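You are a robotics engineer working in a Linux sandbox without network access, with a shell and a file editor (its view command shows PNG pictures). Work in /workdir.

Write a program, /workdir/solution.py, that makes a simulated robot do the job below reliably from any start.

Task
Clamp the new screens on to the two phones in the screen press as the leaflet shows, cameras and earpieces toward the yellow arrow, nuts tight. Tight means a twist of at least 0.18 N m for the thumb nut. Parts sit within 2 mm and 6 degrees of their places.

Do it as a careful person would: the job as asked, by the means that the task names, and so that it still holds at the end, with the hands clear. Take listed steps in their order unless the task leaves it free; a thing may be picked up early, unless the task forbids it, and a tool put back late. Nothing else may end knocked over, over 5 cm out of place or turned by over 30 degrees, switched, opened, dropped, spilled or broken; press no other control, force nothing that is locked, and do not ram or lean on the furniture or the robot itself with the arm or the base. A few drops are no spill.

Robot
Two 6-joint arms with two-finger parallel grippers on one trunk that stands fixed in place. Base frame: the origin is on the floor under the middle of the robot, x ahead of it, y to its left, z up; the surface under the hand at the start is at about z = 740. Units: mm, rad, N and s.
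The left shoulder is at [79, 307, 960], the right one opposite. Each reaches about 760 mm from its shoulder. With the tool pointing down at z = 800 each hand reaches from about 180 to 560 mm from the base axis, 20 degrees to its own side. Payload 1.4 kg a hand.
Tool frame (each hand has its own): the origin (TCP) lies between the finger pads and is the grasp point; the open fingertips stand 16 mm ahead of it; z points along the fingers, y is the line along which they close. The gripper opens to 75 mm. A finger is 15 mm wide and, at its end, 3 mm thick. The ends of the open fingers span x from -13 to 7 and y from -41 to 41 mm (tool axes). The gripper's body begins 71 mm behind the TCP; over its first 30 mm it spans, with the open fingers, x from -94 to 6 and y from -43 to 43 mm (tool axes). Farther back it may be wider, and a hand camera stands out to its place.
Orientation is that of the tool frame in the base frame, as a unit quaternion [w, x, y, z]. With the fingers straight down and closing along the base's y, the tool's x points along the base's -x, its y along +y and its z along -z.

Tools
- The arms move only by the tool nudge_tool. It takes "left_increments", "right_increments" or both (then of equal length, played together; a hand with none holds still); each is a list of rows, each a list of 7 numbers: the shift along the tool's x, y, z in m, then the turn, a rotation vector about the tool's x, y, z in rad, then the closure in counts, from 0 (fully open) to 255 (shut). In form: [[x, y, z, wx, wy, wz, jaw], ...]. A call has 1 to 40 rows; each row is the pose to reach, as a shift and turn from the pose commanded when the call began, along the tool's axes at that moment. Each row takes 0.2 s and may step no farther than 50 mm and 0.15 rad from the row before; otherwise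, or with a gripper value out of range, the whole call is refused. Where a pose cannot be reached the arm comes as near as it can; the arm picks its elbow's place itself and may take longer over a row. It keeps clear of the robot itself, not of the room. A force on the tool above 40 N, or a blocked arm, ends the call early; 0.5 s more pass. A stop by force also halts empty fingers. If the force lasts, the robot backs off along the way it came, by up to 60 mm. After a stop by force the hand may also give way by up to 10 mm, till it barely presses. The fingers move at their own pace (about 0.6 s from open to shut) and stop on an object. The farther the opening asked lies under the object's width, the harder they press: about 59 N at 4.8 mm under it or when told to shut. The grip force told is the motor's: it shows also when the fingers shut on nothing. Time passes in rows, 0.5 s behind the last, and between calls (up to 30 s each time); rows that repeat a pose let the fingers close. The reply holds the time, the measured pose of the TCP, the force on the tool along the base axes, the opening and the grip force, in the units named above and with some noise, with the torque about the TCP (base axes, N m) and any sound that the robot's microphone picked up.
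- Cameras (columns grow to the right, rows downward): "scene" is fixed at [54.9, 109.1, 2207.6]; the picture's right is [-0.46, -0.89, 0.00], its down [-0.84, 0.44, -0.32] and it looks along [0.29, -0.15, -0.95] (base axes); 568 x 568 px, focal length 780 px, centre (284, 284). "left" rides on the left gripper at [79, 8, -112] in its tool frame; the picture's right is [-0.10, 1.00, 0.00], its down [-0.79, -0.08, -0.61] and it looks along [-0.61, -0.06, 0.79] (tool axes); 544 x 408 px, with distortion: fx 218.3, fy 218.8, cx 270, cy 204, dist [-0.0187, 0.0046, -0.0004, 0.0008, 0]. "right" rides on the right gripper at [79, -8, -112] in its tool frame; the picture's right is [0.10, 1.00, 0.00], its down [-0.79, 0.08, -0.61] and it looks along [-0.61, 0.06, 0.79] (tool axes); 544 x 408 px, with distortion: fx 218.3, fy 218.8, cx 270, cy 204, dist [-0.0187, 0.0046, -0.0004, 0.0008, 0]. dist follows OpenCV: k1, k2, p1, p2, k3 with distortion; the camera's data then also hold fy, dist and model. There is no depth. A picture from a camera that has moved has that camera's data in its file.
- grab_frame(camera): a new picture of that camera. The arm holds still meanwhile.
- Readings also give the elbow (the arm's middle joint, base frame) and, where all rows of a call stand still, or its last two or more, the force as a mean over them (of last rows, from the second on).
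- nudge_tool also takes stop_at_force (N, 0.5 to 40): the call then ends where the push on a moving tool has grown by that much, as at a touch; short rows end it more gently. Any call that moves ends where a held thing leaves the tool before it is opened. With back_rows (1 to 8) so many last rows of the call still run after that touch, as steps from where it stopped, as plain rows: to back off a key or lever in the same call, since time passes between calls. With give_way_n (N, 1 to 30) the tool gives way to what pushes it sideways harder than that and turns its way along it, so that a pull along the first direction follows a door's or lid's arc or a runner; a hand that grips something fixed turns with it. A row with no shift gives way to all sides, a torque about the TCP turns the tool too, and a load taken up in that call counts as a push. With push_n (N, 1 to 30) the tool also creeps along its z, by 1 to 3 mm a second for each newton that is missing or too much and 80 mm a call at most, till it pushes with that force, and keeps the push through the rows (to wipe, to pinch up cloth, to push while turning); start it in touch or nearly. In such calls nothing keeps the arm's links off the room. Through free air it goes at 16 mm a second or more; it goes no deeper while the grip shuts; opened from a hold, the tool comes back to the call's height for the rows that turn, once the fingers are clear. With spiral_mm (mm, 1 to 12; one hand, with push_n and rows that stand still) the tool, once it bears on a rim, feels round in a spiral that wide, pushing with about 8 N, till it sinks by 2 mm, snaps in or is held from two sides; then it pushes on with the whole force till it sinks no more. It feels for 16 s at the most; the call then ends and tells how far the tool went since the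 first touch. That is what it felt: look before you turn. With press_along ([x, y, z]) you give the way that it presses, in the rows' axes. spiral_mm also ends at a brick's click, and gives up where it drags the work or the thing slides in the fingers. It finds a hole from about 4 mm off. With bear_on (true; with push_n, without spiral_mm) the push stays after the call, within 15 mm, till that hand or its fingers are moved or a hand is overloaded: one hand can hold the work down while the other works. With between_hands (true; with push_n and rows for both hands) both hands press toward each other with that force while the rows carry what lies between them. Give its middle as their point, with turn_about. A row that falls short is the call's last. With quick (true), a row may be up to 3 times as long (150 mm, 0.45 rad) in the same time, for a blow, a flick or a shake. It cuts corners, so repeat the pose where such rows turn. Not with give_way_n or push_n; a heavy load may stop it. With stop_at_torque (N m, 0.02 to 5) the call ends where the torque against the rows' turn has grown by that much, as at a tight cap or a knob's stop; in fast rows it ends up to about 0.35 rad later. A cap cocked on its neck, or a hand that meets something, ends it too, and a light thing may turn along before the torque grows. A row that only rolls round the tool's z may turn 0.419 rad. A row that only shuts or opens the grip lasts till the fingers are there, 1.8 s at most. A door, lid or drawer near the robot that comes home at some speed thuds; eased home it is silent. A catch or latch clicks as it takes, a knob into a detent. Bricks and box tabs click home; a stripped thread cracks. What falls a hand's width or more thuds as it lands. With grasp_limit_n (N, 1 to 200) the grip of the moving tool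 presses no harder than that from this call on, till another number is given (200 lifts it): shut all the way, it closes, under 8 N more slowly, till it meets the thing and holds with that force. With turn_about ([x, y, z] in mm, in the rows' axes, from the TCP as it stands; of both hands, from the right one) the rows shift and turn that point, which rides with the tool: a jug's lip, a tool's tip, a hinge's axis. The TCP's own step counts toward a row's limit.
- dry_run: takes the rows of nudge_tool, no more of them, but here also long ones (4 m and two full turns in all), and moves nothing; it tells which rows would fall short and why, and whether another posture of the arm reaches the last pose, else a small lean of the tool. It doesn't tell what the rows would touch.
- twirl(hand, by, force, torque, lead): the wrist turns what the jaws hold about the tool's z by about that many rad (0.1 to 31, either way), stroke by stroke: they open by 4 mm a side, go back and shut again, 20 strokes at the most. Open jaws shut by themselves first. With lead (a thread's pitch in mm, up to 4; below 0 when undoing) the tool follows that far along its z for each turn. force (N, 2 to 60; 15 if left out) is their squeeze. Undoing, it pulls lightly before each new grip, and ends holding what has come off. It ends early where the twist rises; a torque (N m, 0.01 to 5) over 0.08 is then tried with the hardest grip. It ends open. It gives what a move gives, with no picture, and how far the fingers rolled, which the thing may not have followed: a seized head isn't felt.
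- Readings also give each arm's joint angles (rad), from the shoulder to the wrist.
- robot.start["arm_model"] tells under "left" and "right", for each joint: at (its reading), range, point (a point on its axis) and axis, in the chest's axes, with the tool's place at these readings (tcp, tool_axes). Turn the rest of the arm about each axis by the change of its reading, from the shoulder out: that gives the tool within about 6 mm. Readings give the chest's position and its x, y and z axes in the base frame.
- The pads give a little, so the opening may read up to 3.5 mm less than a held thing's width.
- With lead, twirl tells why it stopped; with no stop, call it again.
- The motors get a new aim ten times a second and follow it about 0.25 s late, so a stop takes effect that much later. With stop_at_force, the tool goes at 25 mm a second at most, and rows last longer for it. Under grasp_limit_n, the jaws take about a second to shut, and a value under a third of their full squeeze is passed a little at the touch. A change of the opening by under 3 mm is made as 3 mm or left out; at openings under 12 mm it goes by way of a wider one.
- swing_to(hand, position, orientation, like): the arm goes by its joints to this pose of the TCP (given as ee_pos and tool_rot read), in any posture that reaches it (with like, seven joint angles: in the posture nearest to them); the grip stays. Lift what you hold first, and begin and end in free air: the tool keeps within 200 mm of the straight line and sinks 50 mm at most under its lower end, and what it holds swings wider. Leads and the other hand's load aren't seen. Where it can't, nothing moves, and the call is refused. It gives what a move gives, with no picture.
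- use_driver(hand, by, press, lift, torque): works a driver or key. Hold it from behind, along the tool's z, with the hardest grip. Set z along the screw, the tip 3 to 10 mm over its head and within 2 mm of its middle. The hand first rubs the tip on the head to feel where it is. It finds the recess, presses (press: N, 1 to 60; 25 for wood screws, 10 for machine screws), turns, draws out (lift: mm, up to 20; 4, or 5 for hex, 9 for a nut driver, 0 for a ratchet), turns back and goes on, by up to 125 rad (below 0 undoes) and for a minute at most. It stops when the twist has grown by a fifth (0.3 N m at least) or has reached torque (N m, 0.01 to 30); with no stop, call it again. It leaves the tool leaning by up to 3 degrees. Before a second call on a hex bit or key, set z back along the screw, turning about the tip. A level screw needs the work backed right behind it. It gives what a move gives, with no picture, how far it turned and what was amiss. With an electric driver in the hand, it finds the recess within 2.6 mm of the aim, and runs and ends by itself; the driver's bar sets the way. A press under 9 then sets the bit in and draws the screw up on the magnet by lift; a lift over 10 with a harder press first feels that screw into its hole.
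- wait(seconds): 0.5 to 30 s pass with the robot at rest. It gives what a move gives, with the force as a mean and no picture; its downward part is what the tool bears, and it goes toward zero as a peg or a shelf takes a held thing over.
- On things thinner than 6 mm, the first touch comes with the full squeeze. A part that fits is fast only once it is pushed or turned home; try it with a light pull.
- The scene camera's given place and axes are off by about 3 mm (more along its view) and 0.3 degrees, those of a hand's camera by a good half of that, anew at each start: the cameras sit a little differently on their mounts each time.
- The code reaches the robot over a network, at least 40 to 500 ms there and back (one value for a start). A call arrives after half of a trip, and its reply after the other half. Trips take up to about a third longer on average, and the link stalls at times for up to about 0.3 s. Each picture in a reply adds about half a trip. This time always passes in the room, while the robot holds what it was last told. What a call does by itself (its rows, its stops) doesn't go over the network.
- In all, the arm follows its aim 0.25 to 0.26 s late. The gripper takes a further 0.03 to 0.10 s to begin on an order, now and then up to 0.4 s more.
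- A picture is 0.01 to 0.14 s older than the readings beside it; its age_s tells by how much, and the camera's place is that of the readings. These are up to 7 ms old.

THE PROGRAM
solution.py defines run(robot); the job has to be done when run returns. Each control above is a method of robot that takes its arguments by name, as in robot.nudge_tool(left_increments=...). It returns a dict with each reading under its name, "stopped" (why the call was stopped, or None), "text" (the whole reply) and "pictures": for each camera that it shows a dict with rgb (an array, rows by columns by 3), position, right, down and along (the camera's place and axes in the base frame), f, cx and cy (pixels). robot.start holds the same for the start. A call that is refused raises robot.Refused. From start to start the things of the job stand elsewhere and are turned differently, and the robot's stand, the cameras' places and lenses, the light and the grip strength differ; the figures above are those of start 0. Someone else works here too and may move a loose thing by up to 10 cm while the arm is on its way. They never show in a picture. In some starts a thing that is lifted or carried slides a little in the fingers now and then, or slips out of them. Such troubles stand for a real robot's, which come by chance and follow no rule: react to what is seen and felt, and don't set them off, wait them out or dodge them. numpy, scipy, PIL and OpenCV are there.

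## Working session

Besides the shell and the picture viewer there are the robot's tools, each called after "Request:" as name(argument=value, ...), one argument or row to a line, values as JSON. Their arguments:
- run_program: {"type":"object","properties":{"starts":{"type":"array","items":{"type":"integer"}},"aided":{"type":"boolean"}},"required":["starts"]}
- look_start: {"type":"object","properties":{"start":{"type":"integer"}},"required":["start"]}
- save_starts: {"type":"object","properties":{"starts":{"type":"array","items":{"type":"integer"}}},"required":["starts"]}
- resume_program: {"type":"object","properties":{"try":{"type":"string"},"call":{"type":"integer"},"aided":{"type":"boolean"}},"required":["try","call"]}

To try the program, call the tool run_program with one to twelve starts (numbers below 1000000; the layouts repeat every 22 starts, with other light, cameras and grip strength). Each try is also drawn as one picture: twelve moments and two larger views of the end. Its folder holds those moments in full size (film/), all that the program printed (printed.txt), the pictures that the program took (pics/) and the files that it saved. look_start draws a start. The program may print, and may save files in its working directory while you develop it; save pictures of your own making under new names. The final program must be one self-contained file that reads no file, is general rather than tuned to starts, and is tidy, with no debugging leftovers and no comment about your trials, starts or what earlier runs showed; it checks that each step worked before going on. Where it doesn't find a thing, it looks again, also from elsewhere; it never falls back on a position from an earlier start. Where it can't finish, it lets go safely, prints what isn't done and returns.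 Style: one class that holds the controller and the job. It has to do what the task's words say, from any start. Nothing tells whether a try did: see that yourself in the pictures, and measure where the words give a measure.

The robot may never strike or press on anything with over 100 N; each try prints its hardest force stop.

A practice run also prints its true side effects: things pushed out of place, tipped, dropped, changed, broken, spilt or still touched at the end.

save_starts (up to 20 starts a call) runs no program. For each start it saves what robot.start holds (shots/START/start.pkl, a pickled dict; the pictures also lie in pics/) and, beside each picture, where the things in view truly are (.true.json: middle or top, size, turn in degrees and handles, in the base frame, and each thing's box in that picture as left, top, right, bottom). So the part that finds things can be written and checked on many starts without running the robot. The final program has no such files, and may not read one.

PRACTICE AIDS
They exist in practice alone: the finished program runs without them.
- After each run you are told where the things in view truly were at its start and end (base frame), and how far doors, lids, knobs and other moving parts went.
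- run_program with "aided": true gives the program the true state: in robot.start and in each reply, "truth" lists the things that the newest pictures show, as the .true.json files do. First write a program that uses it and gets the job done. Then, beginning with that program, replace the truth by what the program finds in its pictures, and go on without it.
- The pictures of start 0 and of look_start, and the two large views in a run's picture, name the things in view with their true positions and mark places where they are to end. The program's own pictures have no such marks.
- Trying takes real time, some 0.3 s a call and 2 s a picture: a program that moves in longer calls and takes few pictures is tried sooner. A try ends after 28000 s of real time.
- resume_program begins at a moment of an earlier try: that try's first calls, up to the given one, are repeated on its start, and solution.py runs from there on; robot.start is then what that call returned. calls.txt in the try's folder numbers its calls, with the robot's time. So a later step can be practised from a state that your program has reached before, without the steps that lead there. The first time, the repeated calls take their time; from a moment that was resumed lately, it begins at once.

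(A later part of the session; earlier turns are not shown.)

View /workdir/v/a.png

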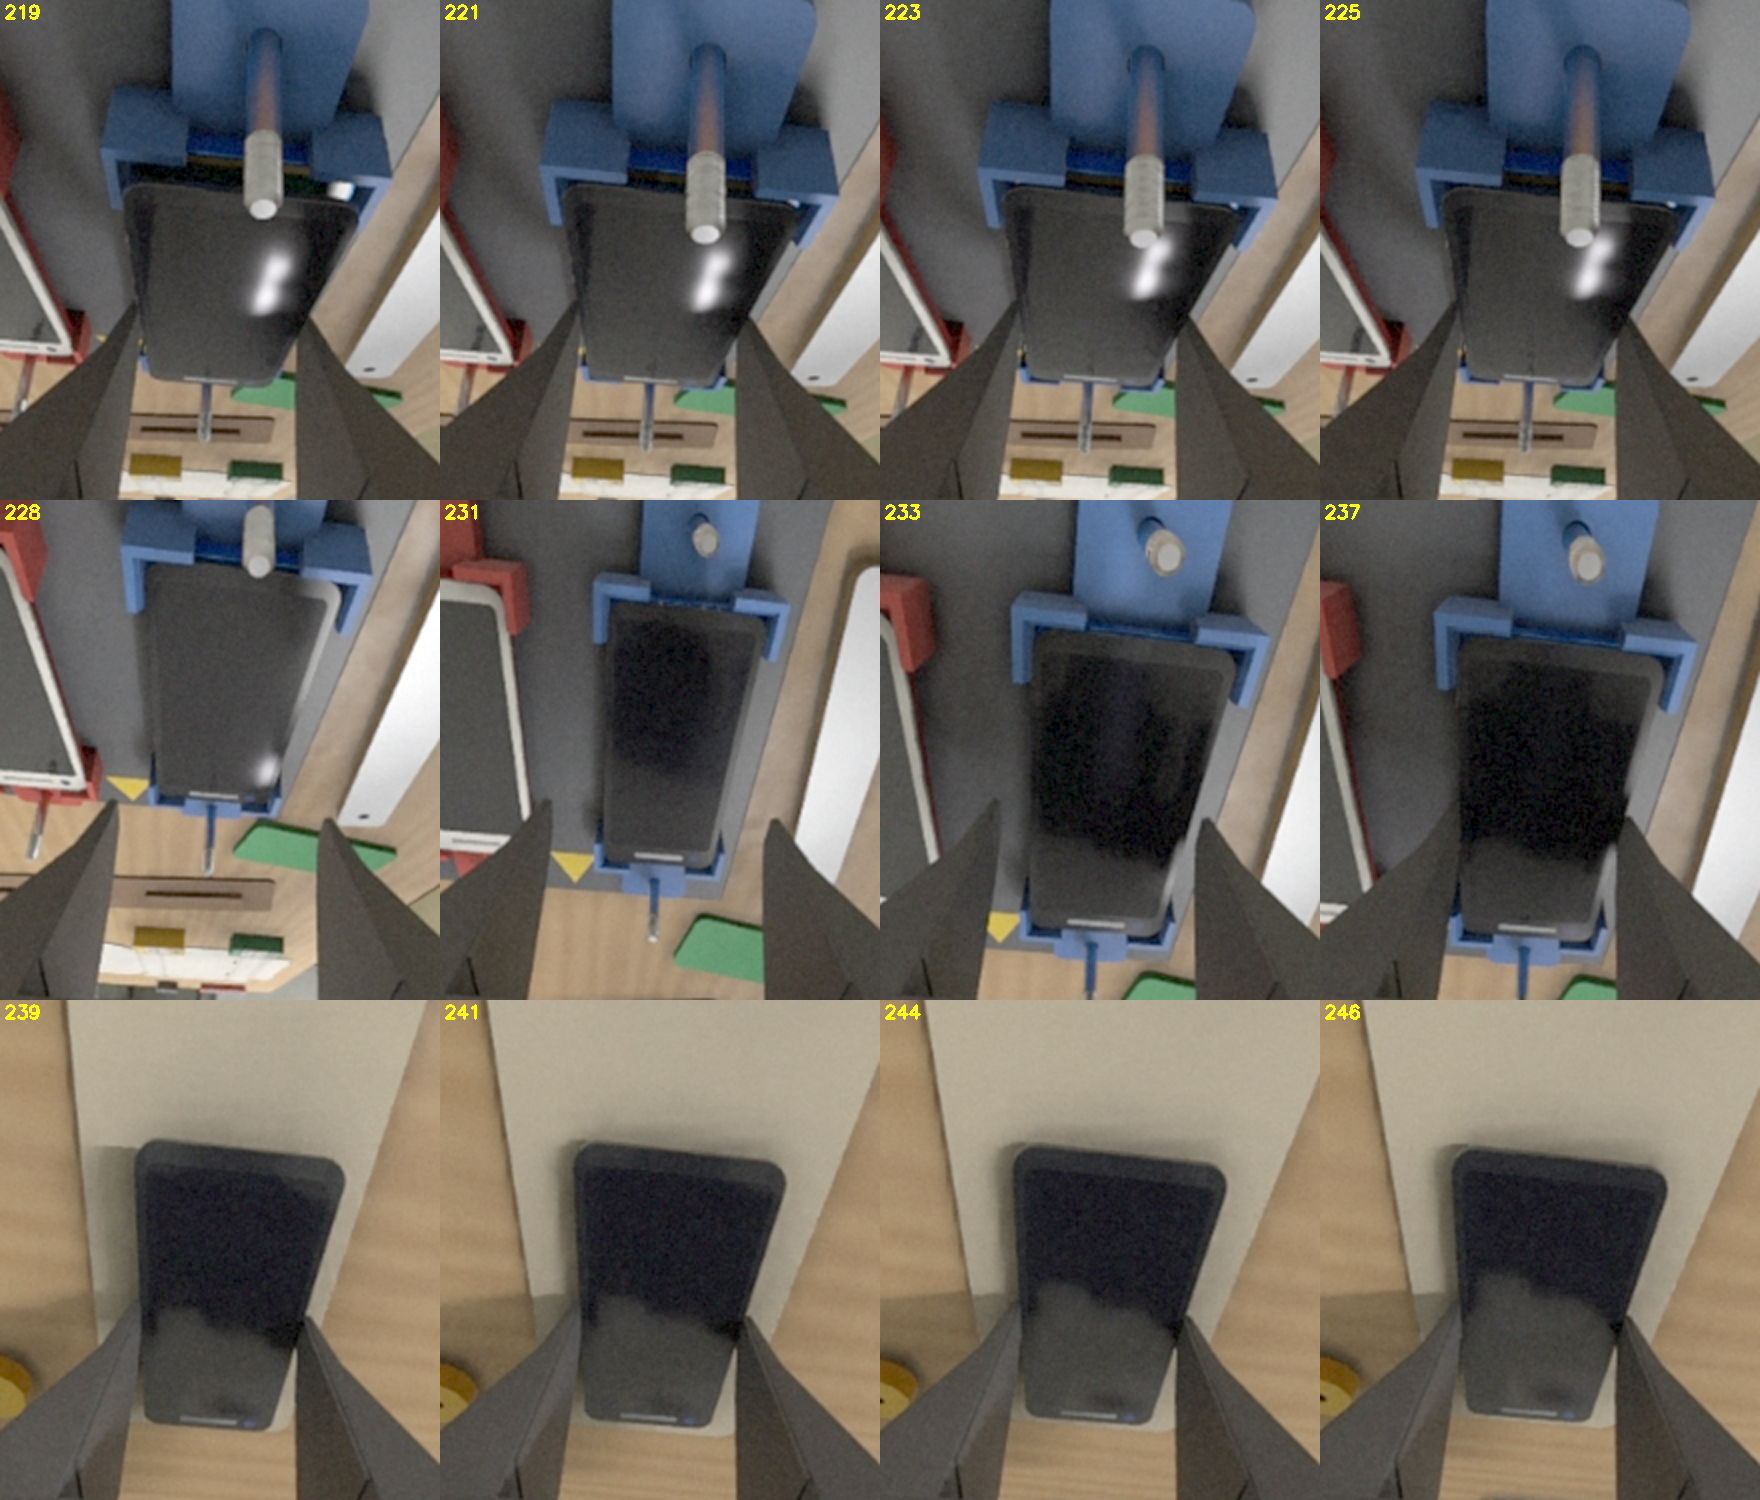

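```bash
cd /workdir && cat src/c_see.py
```

```text
    # Seeing.

    def take_view(self, arm):
        picture = self.robot.grab_frame(camera=arm.name)["pictures"][arm.name]
        camera = self.camera_pose(picture)
        if len(arm.mounts) < 30:
            arm.mounts.append(inv(self.read_pose(arm)) @ camera)
        self.note_joints(arm, inverse(arm.shoulder, camera @ inv(np.mean(arm.mounts, 0))))
        rgb = np.asarray(picture["rgb"], np.float32)
        if arm.gains is None:
            red, blue = rgb[..., 0] / (rgb[..., 1] + 1), rgb[..., 2] / (rgb[..., 1] + 1)
            wood = rgb[(red > 1.17) & (red < 1.75) & (blue > 0.4) & (blue < 0.8) & (rgb[..., 1] > 45)]
            arm.gains = WOOD / np.median(wood, 0) if len(wood) > 2000 else None
        if arm.gains is not None:
            rgb = rgb * arm.gains.astype(np.float32)
        smooth = cv2.GaussianBlur(rgb, (0, 0), 0.6)
        logs = np.log(smooth + 6)
        tints = np.dstack([logs[..., 0] - logs[..., 1], logs[..., 2] - logs[..., 1], np.log(smooth.mean(2) + 2) / 4])
        return SimpleNamespace(arm=arm, picture=picture, light=(rgb / 255) ** 2.2, tints=tints,
                               free=self.free_pixels(arm, picture), fits={})

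    def free_pixels(self, arm, picture):
        """Marks the pixels that neither the gripper nor the platform covers."""
        tool = inv(arm.camera.local)
        free = np.zeros(picture["rgb"].shape[:2], np.uint8)
        free[1:-1, 1:-1] = 1
        for side in (1, -1):
            finger = (FINGER + (0, self.opening(arm) / 2, 0)) * (1, side, 1)
            fill(free, hull(project(picture, apply(tool, finger))), 0)
        a, b = project(picture, apply(tool, RACK))
        a, b = 3 * a - 2 * b, 3 * b - 2 * a
        fill(free, np.array([a, b, b + (0, 999), a + (0, 999)]), 0)
        platform = apply(inv(self.pose(arm.camera)), PLATFORM_POINTS)
        platform = platform[platform[:, 2] > 15]
        if len(platform) > 2:
            fill(free, hull(project(picture, platform)), 0)
        return cv2.erode(free, np.ones((7, 7), np.uint8))

    def draw_labels(self, view):
        """Paints the known pieces from the lowest up; gives their numbers as a picture, and the pieces."""
        def level(entry):
            _, piece, pose = entry
            if is_upright(pose):
                return pose[2, 3] + piece.top
            return pose[2, 3] + 15 + piece.corners.mean(0)[1:] @ inv(camera @ pose)[1:3, 3] / 1e4

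        camera = inv(self.pose(view.arm.camera))
        poses = [(thing, self.pose(thing)) for thing in self.things if thing.found]
        order = sorted(((thing, piece, pose) for thing, pose in poses for piece in thing.pieces), key=level)
        labels = np.zeros(view.free.shape, np.uint8)
        for number, (_, piece, pose) in enumerate(order, 1):
            points = apply(camera @ pose, np.r_[piece.corners, piece.points, piece.points - (0, 0, piece.top - piece.bottom)])
            points = points[points[:, 2] > 15]
            if len(points) > 2:
                fill(labels, hull(project(view.picture, points)), number)
        return labels, order

    @staticmethod
    def trace(view, pose, points, along):
        """Pixels of edge points, and the outward direction at each."""
        pixels = project(view.picture, apply(pose, points))
        tangent = project(view.picture, apply(pose, points + 0.05 * along)) - pixels
        return pixels, tangent[:, ::-1] * (-1, 1) / (norm(tangent, axis=1, keepdims=True) + 1e-12)

    def visible_edges(self, view, thing, drawing):
        """The edge points of a thing that should show, and their share of its outline.
        Where a thing rests on something, its lower edges are lost in shadow."""
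        labels, order = drawing
        pose = self.relate(thing, view.arm.camera)[0]
        eye = inv(pose)[:3, 3]
        colours = np.array([""] + [piece.colour or "" for _, piece, _ in order])
        foreign = np.array([False] + [owner is not thing for owner, _, _ in order])
        thin, bulky = thing.kind == "screen", thing.kind == "nut" or not is_upright(self.pose(thing))
        gloss = 0.3 if thing.kind in ("screen", "bar", "nut") and thing.known else 0.1
        rows, shown = [], []
        for number, (owner, piece, _) in enumerate(order, 1):
            if owner is not thing or piece.colour is None:
                continue
            points, along = contours(piece, eye)
            rim, other_rim, line = np.minimum(np.arange(len(points)) // len(piece.points), 2) == [[0], [1], [2]]
            pixels, out = self.trace(view, pose, points, along)
            wall = np.resize(((pixels[other_rim] - pixels[rim]) * out[rim]).sum(1), len(points))
            steep = np.abs(eye[2] - points[:, 2]) / norm(eye - points, axis=1)
            inner, outer = (sample(labels, pixels + step * out, cv2.INTER_NEAREST) for step in (-1.5, 2))
            free = (sample(view.free, pixels, cv2.INTER_NEAREST) > 0) & (apply(pose, points)[:, 2] > 25)
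            shown += list((free & ~(foreign[inner] & (inner > number)))[rim])
            blends = (colours[outer] == piece.colour) & (outer != number) & (not piece.hole)
            crease = rim & (wall > 2.2)
            afloat = thin or bulky or (thing is view.arm.held and piece is thing.pieces[0])
            seen = crease | rim & (steep > 0.1) & ((wall <= 0) | (not thin))
            seen |= other_rim & afloat & (wall > (0 if thin else 2.2)) | line & bulky & (steep < 0.85)
            seen &= free & (inner <= number) & (outer <= number) & (crease | ~blends)
            noise = np.select([crease, rim], [2.5 if thin or thing is self.press else 1.2, 1 + 2 * np.maximum(wall - 0.2, 0)], 1.5)
            noise *= piece.noise
            trust = np.where(crease | other_rim & (not thin), 0.3, 1) / noise
            beyond = np.where(crease, 1, 0 if piece.hole else -1)
            sheen = gloss + (0.8 - gloss) * ((1 - steep) ** 2 * ~line)[:, None]
            bounds = np.tile(limits(piece.colour), (len(points), 1, 1))
            rows.append([values[seen] for values in (points, along, noise, trust, beyond, sheen, bounds)])
        names = ("points", "along", "noise", "trust", "beyond", "sheen", "bounds")
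        return SimpleNamespace(**{name: np.concatenate(values) for name, values in zip(names, zip(*rows))}), np.mean(shown)

    @staticmethod
    def edge_score(edges, light_in, light_out, like_in, like_out):
        """How well pairs of pixels on either side of a line suit each edge point; colours pale at low angles."""
        beyond = edges.beyond[:, None]
        outside = np.where(beyond > 0, 0.3 + 0.7 * like_out, np.where(beyond < 0, 1 - 0.55 * like_out, 0.8))
        return contrast(light_in, light_out) * (edges.sheen + (1 - edges.sheen) * like_in) * outside

    def best_shift(self, view, edges, pose, reach):
        """Slides the whole outline over the picture; gives the edge points where it suits best."""
        pixels, out = self.trace(view, pose, edges.points, edges.along)
        steps = np.arange(-(reach // 2), reach // 2 + 1) * 2.0
        shifts = np.stack(np.meshgrid(steps, steps), -1).reshape(-1, 2)
        few = slice(None, None, 1 + len(pixels) // 90)
        some = select(edges, few)
        sides = [(pixels + step * out)[few, None] + shifts for step in (-1.7, 1.7)]
        score = self.edge_score(some, *[sample(view.light, at) for at in sides],
                                *[belongs(sample(view.tints, at), some.bounds[:, None]) for at in sides])
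        score = np.where(sample(view.free, sides[0], cv2.INTER_NEAREST) > 0, score, 0.2)
        best = shifts[np.argmax(score.mean(0) * (1 - 0.1 * (norm(shifts, axis=1) / reach) ** 2))]
        return pixels + best, out, np.ones(len(pixels))

    def match_edges(self, view, edges, pose, reach):
        """Seeks each edge point's edge along its normal, to a fraction of a pixel."""
        pixels, out = self.trace(view, pose, edges.points, edges.along)
        steps = np.arange(-reach - 2, reach + 2.1, 0.5)
        line = pixels[:, None] + steps[:, None] * out[:, None]
        lines = [line + out[:, None, ::-1] * (aside, -aside) for aside in (-1.2, 0, 1.2)]
        light = sum(sample(view.light, line, cv2.INTER_CUBIC) for line in lines) / 3
        like = belongs(sum(sample(view.tints, line) for line in lines) / 3, edges.bounds[:, None])
        slope = norm(light[:, 4:] + light[:, 3:-1] - light[:, 1:-3] - light[:, :-4], axis=2)
        before, here, after = slope[:, 1:-3], slope[:, 2:-2], slope[:, 3:-1]
        score = self.edge_score(edges, light[:, 1:-7], light[:, 7:-1], like[:, 1:-7], like[:, 7:-1])
        score *= (here >= before) & (here >= after) & (here >= slope[:, :-4]) & (here >= slope[:, 4:])
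        at = np.arange(len(pixels)), np.argmax(score * np.exp(-0.7 * (steps[4:-4] / reach) ** 2), 1)
        bend = np.minimum(before[at] - 2 * here[at] + after[at], -1e-9)
        offset = steps[4:-4][at[1]] + np.clip(0.25 * (before[at] - after[at]) / bend, -0.3, 0.3)
        found = pixels + offset[:, None] * out
        return found, out, score[at] * sample(view.free, found, cv2.INTER_NEAREST)

    def fit(self, view, edges, start, prior):
        """Fits a pose to the edges. A seventh unknown lets all edges seem a little swollen."""
        def misses(pose, found, out):
            points = apply(pose, edges.points)
            ray = points[:, :2] / points[:, 2:]
            push = np.c_[out, -(out * ray).sum(1)] * view.picture["f"] / points[:, 2:] @ pose[:3, :3]
            return (((found - project(view.picture, points)) * out).sum(1),
                    np.c_[push, np.cross(edges.points, push), np.ones(len(push))])

        slopes = misses(start, *self.trace(view, start, edges.points, edges.along))[1][:, :6]
        doubt = np.sqrt(np.median(((slopes @ prior) * slopes).sum(1)))
        stiffness = np.diag(np.full(7, 1 / 0.15**2))
        stiffness[:6, :6] = inv(prior)
        state = np.zeros(7)
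        for reach in (None, 7, 4, 2.5, 1.5, 1.5) if doubt > 1.3 else (3, 2, 1.5, 1.5):
            pose = start @ unpack(state[:6])
            found, out, score = (self.match_edges(view, edges, pose, reach) if reach
                                 else self.best_shift(view, edges, pose, np.clip(2.5 * doubt, 6, 30)))
            good, scale = score > 0.15, (reach or 12) / 4 * edges.noise
            for _ in range(3):
                miss, slopes = misses(start @ unpack(state[:6]), found, out)
                miss -= state[6]
                weights = good / (scale**2 + miss**2) / (1 + len(miss) / 100)
                information = slopes.T @ (slopes * weights[:, None])
                pull = slopes.T @ (weights * miss) + information @ state
                state = solve(information + stiffness, pull)
        good &= np.abs(miss) < edges.noise * np.clip(start[2, 3] / 300, 0.75, 1)
        swell = information[:6, 6] / (information[6, 6] + stiffness[6, 6])
        return SimpleNamespace(information=information[:6, :6] - np.outer(swell, information[6, :6]),
                               pull=pull[:6] - swell * pull[6], step=state[:6],
                               quality=np.average(good, weights=edges.trust),
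                               clarity=np.average(good * score, weights=edges.trust))

    def measure(self, view, thing, drawing, slack):
        """Fits a thing where the map has it, and with more slack if that suits the picture better."""
        edges, share = self.visible_edges(view, thing, drawing)
        if len(edges.points) < 15 or share < 0.15:
            return None
        start, jacobian = self.relate(thing, view.arm.camera)
        tight = jacobian @ self.cov @ jacobian.T
        loose = tight + np.diag(np.square(slack))
        fit = self.fit(view, edges, start, tight + np.diag(np.square(slack / 6)))
        if fit.quality < 0.9 and slack.any():
            other = self.fit(view, edges, start, loose)
            fit = other if other.quality > fit.quality + 0.08 else fit
        gains = [fit.pull @ cov @ solve(np.eye(6) + fit.information @ cov, fit.pull) for cov in (loose, tight)]
        fit.share, fit.moved, fit.strain = share, gains[0] - gains[1] > 20, fit.step @ solve(loose, fit.step)
        return fit

    def regain(self, view, thing, fit, slack):
        """Tries a thing farther along its length and, in the fingers, tipped; leaves it where it shows most clearly."""
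        start = best = thing.local
        pitches = (0, -7, 7, -14, 14) if thing is view.arm.held else (0,)
        for shift, pitch in itertools.product((0, -3, 3, -6, 6, -12, 12, -18, 18), pitches):
            thing.local = start @ frame((shift, 0, 0), (0, pitch * DEG, 0))
            other = self.measure(view, thing, self.draw_labels(view), np.r_[3, slack[1:]])
            if other and other.quality > 0.7 and other.strain < 20 and other.share > 0.4 and other.clarity > fit.clarity + 0.03:
                fit, best, other.moved = other, thing.local, True
        thing.local = best
        return fit

    def track(self, view, first=()):
        """Refits the known things that are in view. If one seems to have moved, the arm's readings are doubted first."""
        cov, poses, errors = self.cov.copy(), [node.local for node in self.nodes], [arm.errors for arm in self.arms]
        self.refit(view, first)
        if any(fit.moved and self.nodes[number] is not view.arm.held for number, fit in view.fits.items()):
            self.cov, view.fits = cov, {}
            for node, local in zip(self.nodes, poses):
                node.local = local
            for arm, error in zip(self.arms, errors):
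                arm.errors = error
            self.loosen(view.arm.tool, 3 * self.ARM_ERROR)
            self.refit(view, first)

    def refit(self, view, first):
        """Fits the given things and the nearest others, and takes the fits into the map.
        The black screen hardly shows against the press, and the rim of its display can pass for its edge,
        as one face of a mould's thin walls can for the other."""
        arm, drawing = view.arm, self.draw_labels(view)
        eye = self.pose(arm.tool)[:3, 3]
        others = sorted((thing for thing in self.things if thing.found and thing not in first),
                        key=lambda thing: norm(self.pose(thing)[:3, 3] - eye) - thing.size[:2].sum())
        for thing in [*first, *others]:
            if len(view.fits) >= len(first) + 5:
                break
            slack = self.GRIP_SLACK if thing is arm.held else self.TABLE_SLACK
            if thing.tumbled or (thing is arm.held and thing.kind == "nut"):
                slack = self.FREE_SLACK
            fit = self.measure(view, thing, drawing, slack)
            if fit is None:
                continue
            doubtful, least = fit.quality < 0.62, 0.55
            if thing.kind == "mould":
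                doubtful, least = fit.quality < 0.86, 0.4 if thing.tumbled else 0.55
            if thing is self.black_screen:
                doubtful = thing.parent is self.table
                least = 0.7 if thing is arm.held else 0.55 if doubtful else 0.45
            if doubtful and thing in first and thing is not self.press and not thing.done:
                fit = self.regain(view, thing, fit, slack)
            if fit.quality < least or fit.strain > 45 or (fit.moved and fit.share < 0.4):
                continue
            view.fits[thing.number] = fit
            if fit.moved and thing.done and thing not in first:
                continue
            self.loosen(thing, slack if fit.moved and not thing.done else slack / 40)
            self.fuse(thing, arm.camera, fit.information, fit.pull)
            if fit.moved or norm(fit.step[:3]) > 1:
                drawing = self.draw_labels(view)

    def fit_fingers(self, view):
        """Measures where the camera sits on the hand from the outline of the open fingers."""
        arm, points, along = view.arm, [], []
        for side, (a, b, count) in itertools.product((1, -1), FINGER_LINES):
            a, b = (FINGER[[a, b]] + (0, self.opening(arm) / 2, 0)) * (1, side, 1)
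            points += [a + (b - a) * share for share in np.linspace(0.1, 0.9, count)]
            along += [side * (a - b) / norm(a - b)] * count
        ones = np.ones(len(points))
        edges = SimpleNamespace(points=np.array(points), along=np.array(along), noise=1.5 * ones, trust=ones,
                                beyond=-ones, sheen=0.1 * ones[:, None], bounds=limits("black") * ones[:, None, None])
        whole = SimpleNamespace(**{**vars(view), "free": np.ones_like(view.free)})
        start, jacobian = self.relate(arm.tool, arm.camera)
        fit = self.fit(whole, edges, start, jacobian @ self.cov @ jacobian.T + np.diag([1, 1, 1, 0, 0, 0]))
        if fit.quality > 0.6:
            self.fuse(arm.tool, arm.camera, fit.information, fit.pull)
            view.free = self.free_pixels(arm, view.picture)
        return fit

    def candidates(self, view, thing, rest):
        """Poses on the table at which the thing's colours, seen from above, suit the picture."""
        cell, half = 3.0, int(norm(thing.size[:2]) / 6) + 5
        ground = np.stack(np.meshgrid(np.arange(100, 820, cell), np.arange(-720, 600, cell), rest + thing.size[2]), -1)
        ground = ground[:, :, 0]
        points = apply(self.relate(self.table, view.arm.camera)[0], ground)
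        pixels = project(view.picture, points)
        seen = (sample(view.free, pixels, cv2.INTER_NEAREST) > 0) & (points[..., 2] > 25)
        seen &= norm(points, axis=2) < 560
        if not seen.any():
            return []
        window = np.ix_(seen.any(1), seen.any(0))
        ground, seen, tints = ground[window], seen[window], sample(view.tints, pixels[window])
        colours = sorted({piece.colour for piece in thing.pieces} - {None, "slate", "cream"})
        maps = [np.where(seen, belongs(tints, limits(colour)), 0.3).astype(np.float32) for colour in colours]
        yaws = np.arange(0, {"nut": 1, "press": 360, "phone": 360}.get(thing.kind, 180), 6) * DEG
        scores = np.zeros((len(yaws), *seen.shape), np.float32)
        for score, yaw in zip(scores, yaws):
            plan = np.zeros((2 * half + 1,) * 2, np.uint8)
            for piece in thing.pieces:
                if piece.colour in colours:
                    fill(plan, piece.outline @ spin(yaw)[:2, :2].T / cell + half, colours.index(piece.colour) + 1)
            areas = [(plan == number + 1).astype(np.float32) for number in range(len(colours))]
            rings = [cv2.dilate(area, np.ones((5, 5))) - area for area in areas]
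            suits = [cv2.filter2D(like, -1, area / max(area.sum(), 1) - ring / max(ring.sum(), 1))
                     for area, ring, like in zip(areas, rings, maps)]
            weights = np.sqrt([area.sum() for area in areas])
            score += np.minimum(np.average(suits, 0, weights), suits[weights.argmax()] + 0.05)
        best, poses = scores.max(0) * (np.abs(ground[..., :2]) > PLATFORM[1, :2] + 12).any(2), []
        while len(poses) < 6 and best.max() > 0.35:
            at = np.unravel_index(best.argmax(), best.shape)
            poses.append(frame((*ground[at][:2], rest), (0, 0, yaws[scores[:, at[0], at[1]].argmax()])))
            best[norm(ground - ground[at], axis=2) < 0.8 * thing.size[1]] = 0
        return poses + [pose @ spin(np.pi) for pose in poses if thing.name == "white screen"]

    def owner(self, view, drawing, point):
        """The known thing that the picture shows at this point over the table, if any."""
        labels, order = drawing
        pixel = project(view.picture, apply(self.relate(self.table, view.arm.camera)[0], [point]))
        number = sample(labels, pixel, cv2.INTER_NEAREST)[0]
        return order[number - 1][0] if number else None

    def may_tumble_to(self, view, thing, pose):
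        """Only a nut rolls far from where it was lost, and it takes a near view to tell it from other yellow things."""
        if thing.kind == "nut":
            return norm((self.relate(self.table, view.arm.camera)[0] @ pose)[:3, 3]) < 420
        return norm((pose - thing.last)[:2, 3]) < 110

    def rolled_candidates(self, view, thing, rest):
        """The same for a thing that leans, or lies on its side or its back."""
        for roll, count in self.TUMBLES.get(thing.kind, ()):
            attitude = frame(turn=(roll * DEG, 0, 0)) @ frame(-thing.middle)
            middle = rest - apply(attitude, thing.corners)[:, 2].min()
            for pose in self.candidates(view, thing, middle - thing.size[2]):
                for number in range(count) if self.may_tumble_to(view, thing, pose) else ():
                    yield raised(pose, thing.size[2]) @ spin(2 * np.pi * number / count) @ attitude

    def guesses(self, view, thing):
        """Sets of poses at which to try a thing, each pose with its spread, the likeliest set first.
        One that was lost may have stayed, been moved, or fallen over or on top of others."""
        def possible(pose):
            owner = self.owner(view, drawing, apply(pose, thing.size * (0, 0, 1)))
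            if thing.last is None:
                return owner is None
            near = thing.kind == "nut" or norm((pose - thing.last)[:2, 3]) < 190
            return near and (owner is None or owner.kind != thing.kind)

        drawing, tilt = self.draw_labels(view), 2 if thing.kind == "nut" else 7
        if thing.last is None:
            yield [(pose, spread(6, 6, 0.3, 0.2, 0.2, 4)) for pose in self.candidates(view, thing, thing.rest) if possible(pose)]
            return
        if thing is self.black_screen and thing.last[2, 3] > PLATE_TOP:
            yield [(thing.last, spread(2, 2, 1, 1, 1, 2))]
        low, high = (0, RISER), (24, 36, 48, 60)
        for rests in [low + high] if thing.kind in self.TUMBLES else [low, high]:
            guesses = [(thing.last, spread(2, 2, 1, tilt, tilt, 2))]
            for rest in rests:
                poses = [(pose, spread(6, 6, 5, tilt, tilt, 4)) for pose in self.candidates(view, thing, rest)]
                poses += [(pose, spread(6, 6, 6, 10, 10, 4)) for pose in self.rolled_candidates(view, thing, rest)]
                guesses += [guess for guess in poses if rest in low or not self.fits_at(thing, self.pose(self.table) @ guess[0])]
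            yield [guess for guess in guesses if possible(guess[0])]

    def coverage(self, view, thing):
        """The share of a thing's pixels that have the right colour, and how much of its colour spills over its outline."""
        labels, order = self.draw_labels(view)
        colour = thing.pieces[0].colour
        bounds = np.array([limits(colour)] + [limits(owner is thing and piece.colour or colour) for owner, piece, _ in order])
        own = np.array([False] + [owner is thing for owner, _, _ in order])[labels]
        alike = np.array([False] + [piece.colour == colour for _, piece, _ in order])[labels]
        around = (cv2.dilate(own.astype(np.uint8), np.ones((15, 15))) > 0) & ~own & ~alike
        parts = own & (view.free > 0), around & (view.free > 0)
        return [belongs(view.tints[part], bounds[labels[part]]).sum() / (parts[0].sum() + 1) for part in parts]

    def credit(self, view, thing, fit):
        """How far a fit that a search has ended in may be believed; zero if not at all.
        A drawing on the leaflet can have a screen's outline, but not its even colours.
        A mould has much the same edges either way up, but not the same silhouette."""
        least = {"bar": 0.85, "nut": 0.76}.get(thing.kind, 0.66)
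        if fit.share < 0.5 or fit.quality < (least if fit.share > 0.72 else 0.9) or fit.strain > 30:
            return 0
        if thing.kind == "screen" and fit.quality < 0.88 and self.coverage(view, thing)[0] < 0.7:
            return 0
        if thing.last is None:
            return fit.quality - fit.strain / 200
        quality, least = fit.quality, 0.8
        if thing.kind in self.TUMBLES:
            filled, spilt = self.coverage(view, thing)
            if thing.kind == "mould":
                quality, least = quality - 3 * spilt, 0.67
            if thing.tumbled and (quality < least or filled < 0.75 or not self.may_tumble_to(view, thing, thing.local)):
                return 0
        return quality - fit.strain / 200 - norm((thing.local - thing.last)[:2, 3]) / 3000 - 0.05 * thing.tumbled

    def search(self, view, thing):
        """Seeks a thing anywhere in a view, and puts it on the map if its outline fits.
        Which edges of a dropped mould show depends much on how it lies, so each fit is a guess for a finer one."""
        def suppose(pose, sigmas):
            thing.parent, thing.local, thing.found = self.table, pose, True
            self.loosen(thing, sigmas, keep=0)

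        for guesses in self.guesses(view, thing):
            best = (0, None, None, False)
            for guess in guesses:
                suppose(*guess)
                fit = self.measure(view, thing, self.draw_labels(view), np.zeros(6))
                if fit:
                    thing.local = thing.local @ unpack(fit.step)
                    _, roll, level = thing.local[2, :3]
                    thing.tumbled = thing.kind in self.TUMBLES and (abs(roll) > 0.37 or level < 0.97 * (thing.kind == "nut"))
                    best = max(best, (self.credit(view, thing, fit), fit, guess, thing.tumbled), key=lambda trial: trial[0])
                    if thing.kind == "mould" and thing.last is not None and fit.quality > 0.5 and guess[1][0] > 2:
                        guesses.append((thing.local, guess[1] / 2))
                self.debug("candidate", thing, guess[0], fit)
            _, fit, guess, thing.tumbled = best
            thing.found = False
            if fit:
                suppose(*guess)
                self.loosen(thing, spread(150, 150, 0, 0, 0, 40) * is_upright(thing.local))
                self.fuse(thing, view.arm.camera, fit.information, fit.pull)
                view.fits[thing.number], thing.known = fit, True
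                return

    def debug(self, *a):
        pass
```

```bash
cd /workdir && ls runs/054_start138; for r in runs/035_* runs/048_* runs/049_* runs/054_*; do f=$(ls $r/*.txt | grep -v -E "calls|printed" | head -1); grep -h "seated.*black" $f | sed "s|^|$(basename $r) |" | cut -c1-170; done; cat exp/dev.py
```

```text
calls.txt
ck103.pkl
ck127.pkl
ck14.pkl
ck144.pkl
ck165.pkl
ck186.pkl
ck200.pkl
ck223.pkl
ck240.pkl
ck271.pkl
ck29.pkl
ck297.pkl
ck309.pkl
ck331.pkl
ck366.pkl
ck396.pkl
ck418.pkl
ck456.pkl
ck510.pkl
ck572.pkl
ck59.pkl
ck591.pkl
ck652.pkl
ck743.pkl
ck86.pkl
dev.txt
film
film.png
log.pkl
pics
printed.txt
solution.py

import pickle, time, traceback
np.set_printoptions(precision=1, suppress=True, linewidth=200)
def nice(x): return np.r_[x[:3], x[3:] / DEG]
T0, LIMIT = time.time(), 7000
class Recorder:
    def __init__(s, robot): s._r = robot; s.log = []; s.start = robot.start; s.Refused = robot.Refused
    def __getattr__(s, n):
        def f(**k):
            if time.time() - T0 > LIMIT: raise TimeoutError('dev limit')
            try: r = getattr(s._r, n)(**k)
            except s.Refused as e:
                s.log.append((n, k, str(e))); raise
            c = {a: b for a, b in r.items() if a not in ('pictures',)}
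            c['pictures'] = {a: {**b, 'rgb': cv2.imencode('.png', np.asarray(b['rgb']))[1]} for a, b in r.get('pictures', {}).items()}
            s.log.append((n, k, c)); return r
        return f
class Dev(ScreenPressJob):
    lines = []
    def say(s, *a): s.lines.append(f'[{len(s.robot.log)}] ' + ' '.join(str(x) for x in a))
    def debug(s, what, *a):
        if what == 'candidate': t, p, f = a; f and f.quality > .5 and s.say('  cand', t.name, p[:3, 3], p[:3, 2], f and f'{f.share:.2f} {f.quality:.2f} {f.strain:.0f}')
        elif len(a) == 2 and hasattr(a[0], 'kind'): s.say(what.upper(), a[0].name, nice(pack(inv(a[1]) @ s.relate(a[0], s.press)[0])), 'F', [np.array(s.reply[h + '_wrist_force']) for h in ('right', 'left')])
        else: s.say(what, *a)
    def trace_servo(s, node, e, tol): s.say('   servo', getattr(node, 'name', 'tool'), nice(e), f'{np.abs(e / tol).max():.1f}')
    def track(s, view, first=()):
        super().track(view, first); s.view = view
        s.say('      see', ' '.join(f"{''.join(w[:3] for w in s.nodes[n].name.split())}:{f.quality:.2f}/{f.strain:.0f}{'M' * int(f.moved)}" for n, f in view.fits.items()), '' if view.arm.held is None else nice(pack(inv(view.arm.held.local))))
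    def drive(s, arm, path, *a, **k):
        q = arm.joints
        try: super().drive(arm, path, *a, **k)
        finally: s.say('      drive', arm.name[0], len(path), 'want', np.round((path[-1] - q) * 1e3).astype(int), 'miss', np.round((arm.joints - path[-1]) * 1e3).astype(int), 'sag', np.round(arm.sag * 1e3).astype(int))
    def set_jaws(s, arm, o, **k):
        super().set_jaws(arm, o, **k); s.say('   jaws', o, s.opening(arm), s.reply[arm.name + '_grasp_force'])
    def pick(s, t, p):
        if hasattr(s.robot, '_r') and isinstance(s.robot, Recorder): checkpoint(s)
        s.say('PICK', t.name, p.arm.name, f'lean {p.lean / DEG:.0f} cost {p.cost:.0f}', p.grip[:3, 3], 'at', s.pose(t)[:3, 3]); super().pick(t, p)
    def run_down(s, n, gap=None):
        if isinstance(s.robot, Recorder): checkpoint(s)
        s.say('TURN', n.local[:2, 3].round(), gap); super().run_down(n, gap)
    def drag(s, t, p): isinstance(s.robot, Recorder) and checkpoint(s); s.say('DRAG', t.name, s.pose(t)[:3, 3], p.shift[:2, 3], p.arm.name, p.force, p.grip[:3, 2] * 57); super().drag(t, p)
    def set_down(s, a, p): s.say('DOWN', p[:3, 3].round()); super().set_down(a, p)
    def send(s, arm, *a, **k):
        try: super().send(arm, *a, **k)
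        finally:
            for l in s.reply.get('text', '').splitlines():
                if 'sound' in l or 'hear' in l or 'microphone' in l: s.say('SOUND', l)
def upgrade(job):
    job.black_screen = job.screens[0]
    for n in job.nodes: vars(n).setdefault('kind', None)
    for t in job.things:
        c = t.name.split()[0]; t.pieces = globals()[t.kind + '_shape'](*[c] * (c != t.kind))
        vars(t).setdefault('tumbled', False); t.middle = t.pieces[0].corners.mean(0); t.corners = np.vstack([p.corners for p in t.pieces])
    if not hasattr(job, 'fixtures'):
        job.fixtures, seen = [], []
        for p in [p for p in job.spots if p[2, 3] > 9] + [t.local for t in job.phones + job.screens if t.found and not hasattr(t, 'home')]:
            if all(norm((p - q)[:3, 3]) > 60 for q in seen): seen.append(p); job.add_tray(job.add_node(job.table, p, np.zeros(6)))
def restore(cls, rec):
    import base64, zlib
    job = cls.__new__(cls); vars(job).update(pickle.loads(zlib.decompress(base64.b64decode(STATE[1])))); upgrade(job); job.robot = rec; BASE[0] = STATE[0]; return job
STATE = None
def devrun(robot, script):
    rec = Recorder(robot); job = restore(Dev, rec) if STATE else Dev(rec); t0 = time.time()
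    try: script(job)
    except Exception: job.say(traceback.format_exc()); print(traceback.format_exc().splitlines()[-1])
    open('dev.txt', 'w').write('\n'.join(job.lines) + '\n')
    pickle.dump((robot.start, rec.log), open('log.pkl', 'wb')); print('calls', len(rec.log), 'real', round(time.time() - t0), 'cpu', round(time.process_time()))
def checkpoint(job):
    d = {k: v for k, v in vars(job).items() if k not in ('robot', 'view')}; d['reply'] = {k: v for k, v in job.reply.items() if k != 'pictures'}
    pickle.dump(d, open(f'ck{len(job.robot.log) + BASE[0]}.pkl', 'wb'))
BASE = [0]
```

```bash
cd /workdir && sed -n '1,/    # Handling a part/p' src/e_job.py
```

```text
    # Finding the parts.

    def seek(self, view, things):
        """Seeks the things in a view. The table, and so the room up to the wall on the right, reaches a little past each."""
        for thing in things:
            if not thing.found and (view.fits or thing is self.press):
                self.search(view, thing)
                if thing.found and thing is self.black_screen:
                    expected = 0 if thing.last is None else heading(thing.last)
                    if self.earpiece_ahead(view, thing) + 0.25 * np.cos(heading(thing.local) - expected) < 0:
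                        self.turn_round(thing)
            if thing.found:
                margin = 280 if thing is self.press else 30
                self.wall = min(self.wall, apply(self.pose(thing), thing.pieces[0].points)[:, 1].min() - margin)

    def survey(self, things, near=None):
        """Looks over the table, from more and more places, till these things are on the map."""
        right, left = self.arms
        stations = [(arm, x, y, z, 0, lean * DEG)
                    for arm, y, z in ((right, -260, 1000), (left, 130, 1000), (right, -430, 970), (right, -100, 970),
                                      (left, 300, 970), (left, 40, 950))
                    for x, lean in ((390, 5), (260, 0), (510, 22))]
        stations += [(arm, 250, y, 890, 0, -0.2) for arm, y in ((right, -480), (right, -120), (left, 120))]
        if near is not None:
            stations.sort(key=lambda station: norm(station[1:3] - near[:2] + (250 * station[5], 0)))
            arm = min(self.arms, key=lambda arm: norm(arm.shoulder - near) + 60 * arm.parked)
            stations[:0] = [(arm, max(near[0] + ahead, 260), near[1], z, yaw, 0)
                            for ahead, z, yaw in ((25, 890, 0), (-25, 900, 0), (25, 870, 0.7), (25, 870, -0.7))]
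        for arm, x, y, z, yaw, lean in stations:
            if all(thing.found for thing in things) and (near is not None or all(a.surveyed for a in self.arms)):
                break
            pose = self.within_reach(arm, hand_pose((x, max(y, self.wall + 100), z), yaw, lean))
            if self.leeway(arm, pose) < 0:
                continue
            self.use(arm)
            arm.jaw = 0
            self.travel(arm, pose)
            view = self.take_view(arm)
            self.fit_fingers(view)
            self.track(view)
            self.seek(view, things)
            arm.surveyed = True
        return all(thing.found for thing in things)

    def turn_round(self, thing):
        """Swaps the ends of a thing's frame."""
        change = np.eye(len(self.cov))
        change[thing.states, thing.states] = adjoint(spin(np.pi))
        thing.local, self.cov = thing.local @ spin(np.pi), change @ self.cov @ change.T

    def earpiece_ahead(self, view, screen):
        """How much more clearly the earpiece slot shows at a screen's front end than at its back."""
        pose = self.relate(screen, view.arm.camera)[0]
        marks = []
        for end in (1, -1):
            slot, beside = (project(view.picture, apply(pose, lattice((51, y, 2.7), (54, y + 8, 2.7), 0.5) * (end, end, 1)))
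                            for y in (-6, -21))
            if not sample(view.free, np.r_[slot, beside], cv2.INTER_NEAREST).all():
                return 0.0
            marks.append(np.log((sample(view.light, slot).mean() + 0.003) / (sample(view.light, beside).mean() + 0.003)))
        self.debug("earpiece", marks)
        return (marks[0] - marks[1]) * (1 if screen.name == "black screen" else -1)

    # Planning a grip.

    @staticmethod
    def jaw_gap(thing, grip):
        return min(np.ptp(thing.pieces[0].corners @ grip[:3, 1]) + 14, 75)

    def grip_pose(self, thing, yaw, lean, back=0.0):
        """The tool in a part's frame, with the fingers' lowest corner at the height that suits the part."""
        centre = np.clip(lean / (40 * DEG), -1, 1) * 4
        on_riser = thing.parent is self.table and abs(thing.local[2, 3] - RISER) < 1.5
        height = max(self.TIP_HEIGHT[thing.kind], -1 if on_riser else 0.3) + (7 - abs(centre)) * np.sin(abs(lean))
        return spin(yaw) @ hand_pose((-back, 0, height), 0, lean) @ frame((-centre, 0, -16))

    def room_at(self, points, thing, margins=0.0):
        """How far these points stay from all things but this one."""
        room, margins = 20.0, np.broadcast_to(margins, len(points))
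        for other in self.things + self.fixtures:
            if other.found and other is not thing:
                local = apply(inv(self.pose(other)), points)
                near = (np.abs(local[:, :2]) < other.size[:2] / 2 + 27).all(1) & (local[:, 2] < POST_TOP + 12)
                for piece in other.pieces if near.any() else ():
                    low, high = (*piece.outline.min(0), piece.bottom), (*piece.outline.max(0), piece.top)
                    room = min(room, (box_distance(local[near], low, high) - margins[near]).min())
        return room

    def clearance(self, tool, thing, opening):
        """The room that the open hand has at this pose, apart from the thing that it handles."""
        fingers, body = apply(raised(tool, 6), self.finger_points(opening)), apply(tool, BODY_POINTS)
        room = self.room_at(np.r_[fingers, body], thing, np.r_[np.zeros(len(fingers)), np.full(len(body), 6)])
        return min(room, body[:, 2].min() - self.pose(self.table)[2, 3] - 3)

    def outlook(self, tool, thing):
        """The room around the camera's line of sight to a nut; other parts are too long to be hidden."""
        lines = [np.linspace(apply(tool, (0, 0, 14)) + (0, 0, 9), apply(raised(tool, up), CAMERA), 30) for up in (0, 45)]
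        return self.room_at(np.vstack(lines), thing) if thing.kind == "nut" else np.inf

    def platform_room(self, arm, tool, opening, *more_points, descent=np.inf):
        """The room that the hand has as it comes down past the platform, both truly and by the readings."""
        def room(pose):
            placed = apply(pose, points)
            placed[:, 2] += np.clip(PLATFORM[0, 2] - placed[:, 2], 0, descent)
            return box_distance(placed, *PLATFORM).min() - self.berth

        points = np.vstack([self.finger_points(opening), BODY_POINTS, *more_points])
        true = room(tool)
        return true if true > 25 else min(true, room(forward(arm.shoulder, self.aim(arm, tool))[0]))

    def overhang(self, tool, pose, thing):
        """How far the hand stands out behind a far part, where the leaflet may be leaning."""
        edge = max(apply(pose, thing.pieces[0].points)[:, 0].max() + 12, self.pose(self.press)[0, 3] + 140)
        body = apply(tool, BODY_POINTS)
        return (body[:, 0] - edge - 0.5 * (body[:, 2] - self.pose(self.table)[2, 3])).max()

    def stance_cost(self, arm, thing, pose, grip, lift):
        """What speaks against gripping the part like this at this pose, and lifting it; infinite if it can't be."""
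        tool = pose @ grip
        leeway = self.leeway(arm, tool)
        leeway = leeway if leeway < 0 else min(leeway, self.leeway(arm, raised(tool, lift)))
        if leeway < 0.02 or self.overhang(tool, pose, thing) > 0:
            return np.inf
        gap = self.jaw_gap(thing, grip)
        room = min(self.clearance(tool, thing, gap), self.platform_room(arm, tool, gap, SIGHT_LINE))
        if room < 1:
            return np.inf
        outlook = self.outlook(tool, thing)
        cramp = 3 * max(5 - min(room, outlook), 0) + 200 * (outlook < 1)
        stretch = max(0.85 + STRAIGHT - self.posture(arm, tool)[2], 0)
        tried = sum(norm(pack(inv(stance) @ tool)[3:]) < 8 * DEG for stance in thing.stances)
        outside = max(self.wall - apply(tool, BODY_POINTS)[:, 1].min(), 0)
        return 80 * max(0.12 - leeway, 0) + cramp + 35 * stretch + 4 * tried**2 + outside

    def plan(self, thing, start, goal, lift=15.0, rough=False):
        """The best arm and grip that take a part from start to goal in one go, or None.
        For a nut that need only get there roughly, the hand may lean farther."""
        is_round, keyed = thing.kind == "nut", thing.kind in ("phone", "screen")
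        yaws = np.arange(0, 360, 180 if not is_round else 4 if rough else 12) * DEG
        leans = [*range(-25, self.MOST_LEAN[thing.kind] + 1, 5), *(range(38, 57) if rough and is_round else ())]
        options = itertools.product(leans, (0,) if is_round else (0, 10, -10, 20, -20))
        best = SimpleNamespace(cost=np.inf)
        options = [(abs(lean - 4) + 2 * max(lean - 42, 0) + abs(back), lean * DEG, back) for lean, back in options]
        for base, lean, back in sorted(options):
            grips = [self.grip_pose(thing, yaw, lean, back) for yaw in yaws]
            for arm in self.arms if base < best.cost else ():
                costs = np.array([self.stance_cost(arm, thing, start, grip, 15) for grip in grips], float)[:, None]
                if np.isfinite(costs).any():
                    costs = base + costs + [self.stance_cost(arm, thing, goal, grip, lift) for grip in grips]
                    costs[~np.eye(len(yaws), dtype=bool) & keyed] = np.inf
                    i, j = np.unravel_index(costs.argmin(), costs.shape)
                    if costs[i, j] < best.cost:
                        best = SimpleNamespace(cost=costs[i, j], arm=arm, grip=grips[i], lean=lean,
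                                               turn=spin(yaws[j] - yaws[i]))
        return best if best.cost < np.inf else None

    def fits_at(self, thing, pose, gap=8, ignored=()):
        """Whether a thing at this pose would lie clear of the others, and of the trays unless it is on top of them."""
        half = thing.corners.max(0) * (1, 1, 0)
        points, height = apply(pose, lattice(-half, half, 8)), (pose - self.pose(self.table))[2, 3]
        for other in self.things + [fixture for fixture in self.fixtures if fixture.size[2] > height + 5.5]:
            if other.found and other not in (thing, *ignored):
                reach = other.corners.max(0)[:2]
                if box_distance(apply(inv(self.pose(other)), points)[:, :2], -reach, reach).min() < gap:
                    return False
        return True

    def plan_relay(self, thing, goal, lift, limit):
        """The plan that takes a part to a vacated place from which its goal costs less than limit, and that place."""
        start, table = self.pose(thing), self.pose(self.table)
        for yaws in ((0,),) if thing.kind == "nut" else ((0, 180), (25, -25, 155, 205), (60, -60, 120, -120), (90, -90)):
            best = (np.inf, None, None)
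            for spot, yaw in itertools.product(self.spots, yaws):
                pose = table @ spot @ spin(yaw * DEG)
                on_riser = spot[2, 3] > RISER / 2
                if (on_riser and (not thing.rest or yaw % 180)) or not self.fits_at(thing, pose):
                    continue
                second = self.plan(thing, pose, goal, lift)
                first = second and second.cost < limit and self.plan(thing, start, pose, rough=True)
                if first:
                    cost = first.cost + 2 * second.cost + 60 * (thing.kind == "screen" and not on_riser)
                    best = min(best, (cost, first, spot @ spin(yaw * DEG) @ first.turn), key=lambda entry: entry[0])
            if best[1]:
                return best[1:]
        return None

    def odd_grips(self, thing):
        """The ways to grip a fallen part about its middle. A nut may be taken from any side,
        but it keeps its attitude only if the fingers close square to its axis."""
        start, is_round = self.pose(thing), thing.kind == "nut"
        middle, ground = apply(start, thing.middle), apply(start, thing.corners)[:, 2].min()
        along = np.arctan2(start[1, 2], start[0, 2]) if is_round else heading(start)
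        variants = (range(0, 360, 15), range(-30, 31, 15), [0]) if is_round else ([0, 180], [0], [0, 6, 10, 14, 17])
        plans = []
        for arm, lean, skew, bank, height in itertools.product(self.arms, range(-45, 55, 9), *variants):
            side = frame(middle + (0, 0, height), (0, 0, along + skew * DEG))
            tool = side @ frame(turn=(bank * DEG, 0, 0)) @ hand_pose(ORIGIN, 0, lean * DEG) @ frame((0, 0, -10))
            fingers = apply(tool, self.finger_points(self.jaw_gap(thing, inv(start) @ tool)))
            grip = inv(start) @ raised(tool, max(ground + 1 - fingers[:, 2].min(), 0))
            slant = abs(grip[2, 1]) * is_round
            cost = self.stance_cost(arm, thing, start, grip, 15) + (abs(lean - 4) + 2 * abs(bank)) / 3 + 4 * height
            plans.append(SimpleNamespace(cost=cost + 100 * slant * np.sqrt(1.1 - slant**2), arm=arm, grip=grip,
                                         lean=lean * DEG, axis=side[:3, int(is_round)], square=slant < 0.3))
        return sorted((plan for plan in plans if plan.cost < np.inf), key=lambda plan: plan.cost)

    def tippings(self, thing, plans, turn):
        """The plans that allow a fallen part to be turned this far toward upright, each with the part's attitude after that."""
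        start, steepest = self.pose(thing), (57 if thing.kind == "nut" else 77) * DEG
        for plan, way in itertools.product(plans, (1, -1) if turn else (1,)):
            tipped = frame(turn=plan.axis * way * turn * DEG) @ frame(-apply(start, thing.middle)) @ start
            if tipped[2, 2] > start[2, 2] - 0.01 and (tipped @ plan.grip)[2, 2] < -np.cos(steepest) and (plan.square or not turn):
                lowest = apply(tipped, np.r_[thing.corners, apply(plan.grip, self.finger_points(25))])[:, 2].min()
                yield plan, raised(tipped, -lowest)

    def plan_tipping(self, thing):
        """The plan for gripping a fallen part, and a pose at a vacated place from which it drops the right way up.
        One on its back gets on to its side first, and one that is hard to get at may only be moved."""
        table, is_round = self.pose(self.table), thing.kind == "nut"
        tilt = np.arccos(np.clip(self.pose(thing)[2, 2], -1, 1)) / DEG
        turns = [min(tilt, 45) if tilt < 125 else 72, 0]
        if is_round:
            turns = np.maximum(min(tilt, 90) - np.array([0, 9, 17, 90]), 0)
        best, plans = (np.inf, None, None), self.odd_grips(thing)
        for turn in turns:
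            tippings = itertools.islice(self.tippings(thing, plans, turn), 100)
            for (plan, tipped), spot, yaw in itertools.product(tippings, self.spots, np.arange(0, 360, 30) * DEG):
                place = frame(spot[:3, 3], (0, 0, yaw)) @ tipped
                cost = plan.cost + 2 * (turns[0] - turn) + (10 * (1 + place[0, 2]) if is_round else 30 * (1 - place[2, 2]))
                cost += abs(norm(place[:2, 3] - plan.arm.shoulder[:2]) - 400) / 10
                if cost < best[0] and spot[2, 3] < RISER / 2:
                    cost += self.stance_cost(plan.arm, thing, table @ place, plan.grip, 30)
                    if cost < best[0] and self.fits_at(thing, table @ place):
                        best = (cost, plan, place)
        if best[1] is None:
            self.lose(thing)
            raise RuntimeError(f"the {thing.name} has fallen where neither hand can get at it")
        return best[1:]

    @staticmethod
    def hooks(thing):
        """The ways to reach over a thing and set the shut fingertips behind one of its sides; the hand rights itself as it pulls."""
        def grip(bank):
            behind = width / 2 + depth * height * np.tan(bank + 10 * DEG) + 3 * np.cos(bank) + 1
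            tip = frame((0, -side * behind, (1 - depth) * height + 3 * np.sin(bank)), (-side * bank, 0, 0))
            return tip @ hand_pose((0, 0, 16), yaw)

        _, width, height = thing.size
        for side, bank, depth, yaw in itertools.product((1, -1), np.array([0, 25, 35, 42, 50]) * DEG, (0.7, 0.5), (0, np.pi)):
            yield SimpleNamespace(grip=grip(bank), end=grip(0.4 * bank), opening=0, force=0, side=side, cost=bank - 12 * depth)

    @staticmethod
    def presses(thing):
        """The ways to press both open fingertips on top of a thing."""
        for along, lean, yaw in itertools.product((0, 0.15, -0.15), range(-20, 31, 5), (90, -90)):
            grip = hand_pose(thing.size * (along, 0, 1), yaw * DEG, lean * DEG) @ frame((-7 * np.sign(lean), 0, -16))
            yield SimpleNamespace(grip=grip, end=grip, opening=75, force=5, side=0, cost=10 + 20 * abs(along) + abs(lean) / 10)

    def drag_room(self, arm, thing, stance, shift):
        """The least room that the hand has in a drag. To press, it is sent well below the thing, and its wrist gives."""
        tool, end = self.pose(thing) @ stance.grip, shift @ self.pose(thing) @ stance.end
        way = [raised(end, 40), tool @ frame((0, 0, -18)), *[blend(tool, end, share) for share in np.linspace(0, 1, 5)]]
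        if min(self.leeway(arm, pose) for pose in way) < 0.05:
            return -np.inf
        room = min(self.platform_room(arm, raised(tool, -3 * stance.force), stance.opening, descent=0),
                   self.platform_room(arm, end, 75))
        return room if room < 0 else min(room, *[self.clearance(pose, thing, stance.opening) - stance.force for pose in way])

    def plan_drag(self, thing):
        """The arm, stance and shift that draw a thing to where it can be gripped; at worst it may shove a nut along."""
        start = self.pose(thing)
        stances = [*(self.hooks(thing) if thing.kind != "screen" else ()), *self.presses(thing)]
        angles = np.array([0, 30, -30, 180, 90, -90, 60, -60, 135, -135]) * DEG
        for gap, angle, length in [*itertools.product((20, 8), angles, (50, 70, 30)), *itertools.product([1], angles, (25, 45))]:
            way = np.array([np.cos(angle), np.sin(angle), 0])
            shift, short = frame(length * way), frame(0.8 * length * way) @ start
            if not (self.fits_at(thing, shift @ start, gap, self.nuts * (gap == 1)) and self.plan(thing, short, short)):
                continue
            best = (np.inf, None)
            for arm, stance in itertools.product(self.arms, stances):
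                if not stance.side or stance.side * way @ start[:3, 1] > 0.92:
                    room = min(self.drag_room(arm, thing, stance, shift), 8)
                    if room > 0 and stance.cost - room < best[0]:
                        best = (stance.cost - room, SimpleNamespace(**vars(stance), arm=arm, shift=shift))
            if best[1]:
                return best[1]
        self.lose(thing)
        raise RuntimeError(f"neither hand can get at the {thing.name}")

    # Handling a part.
```

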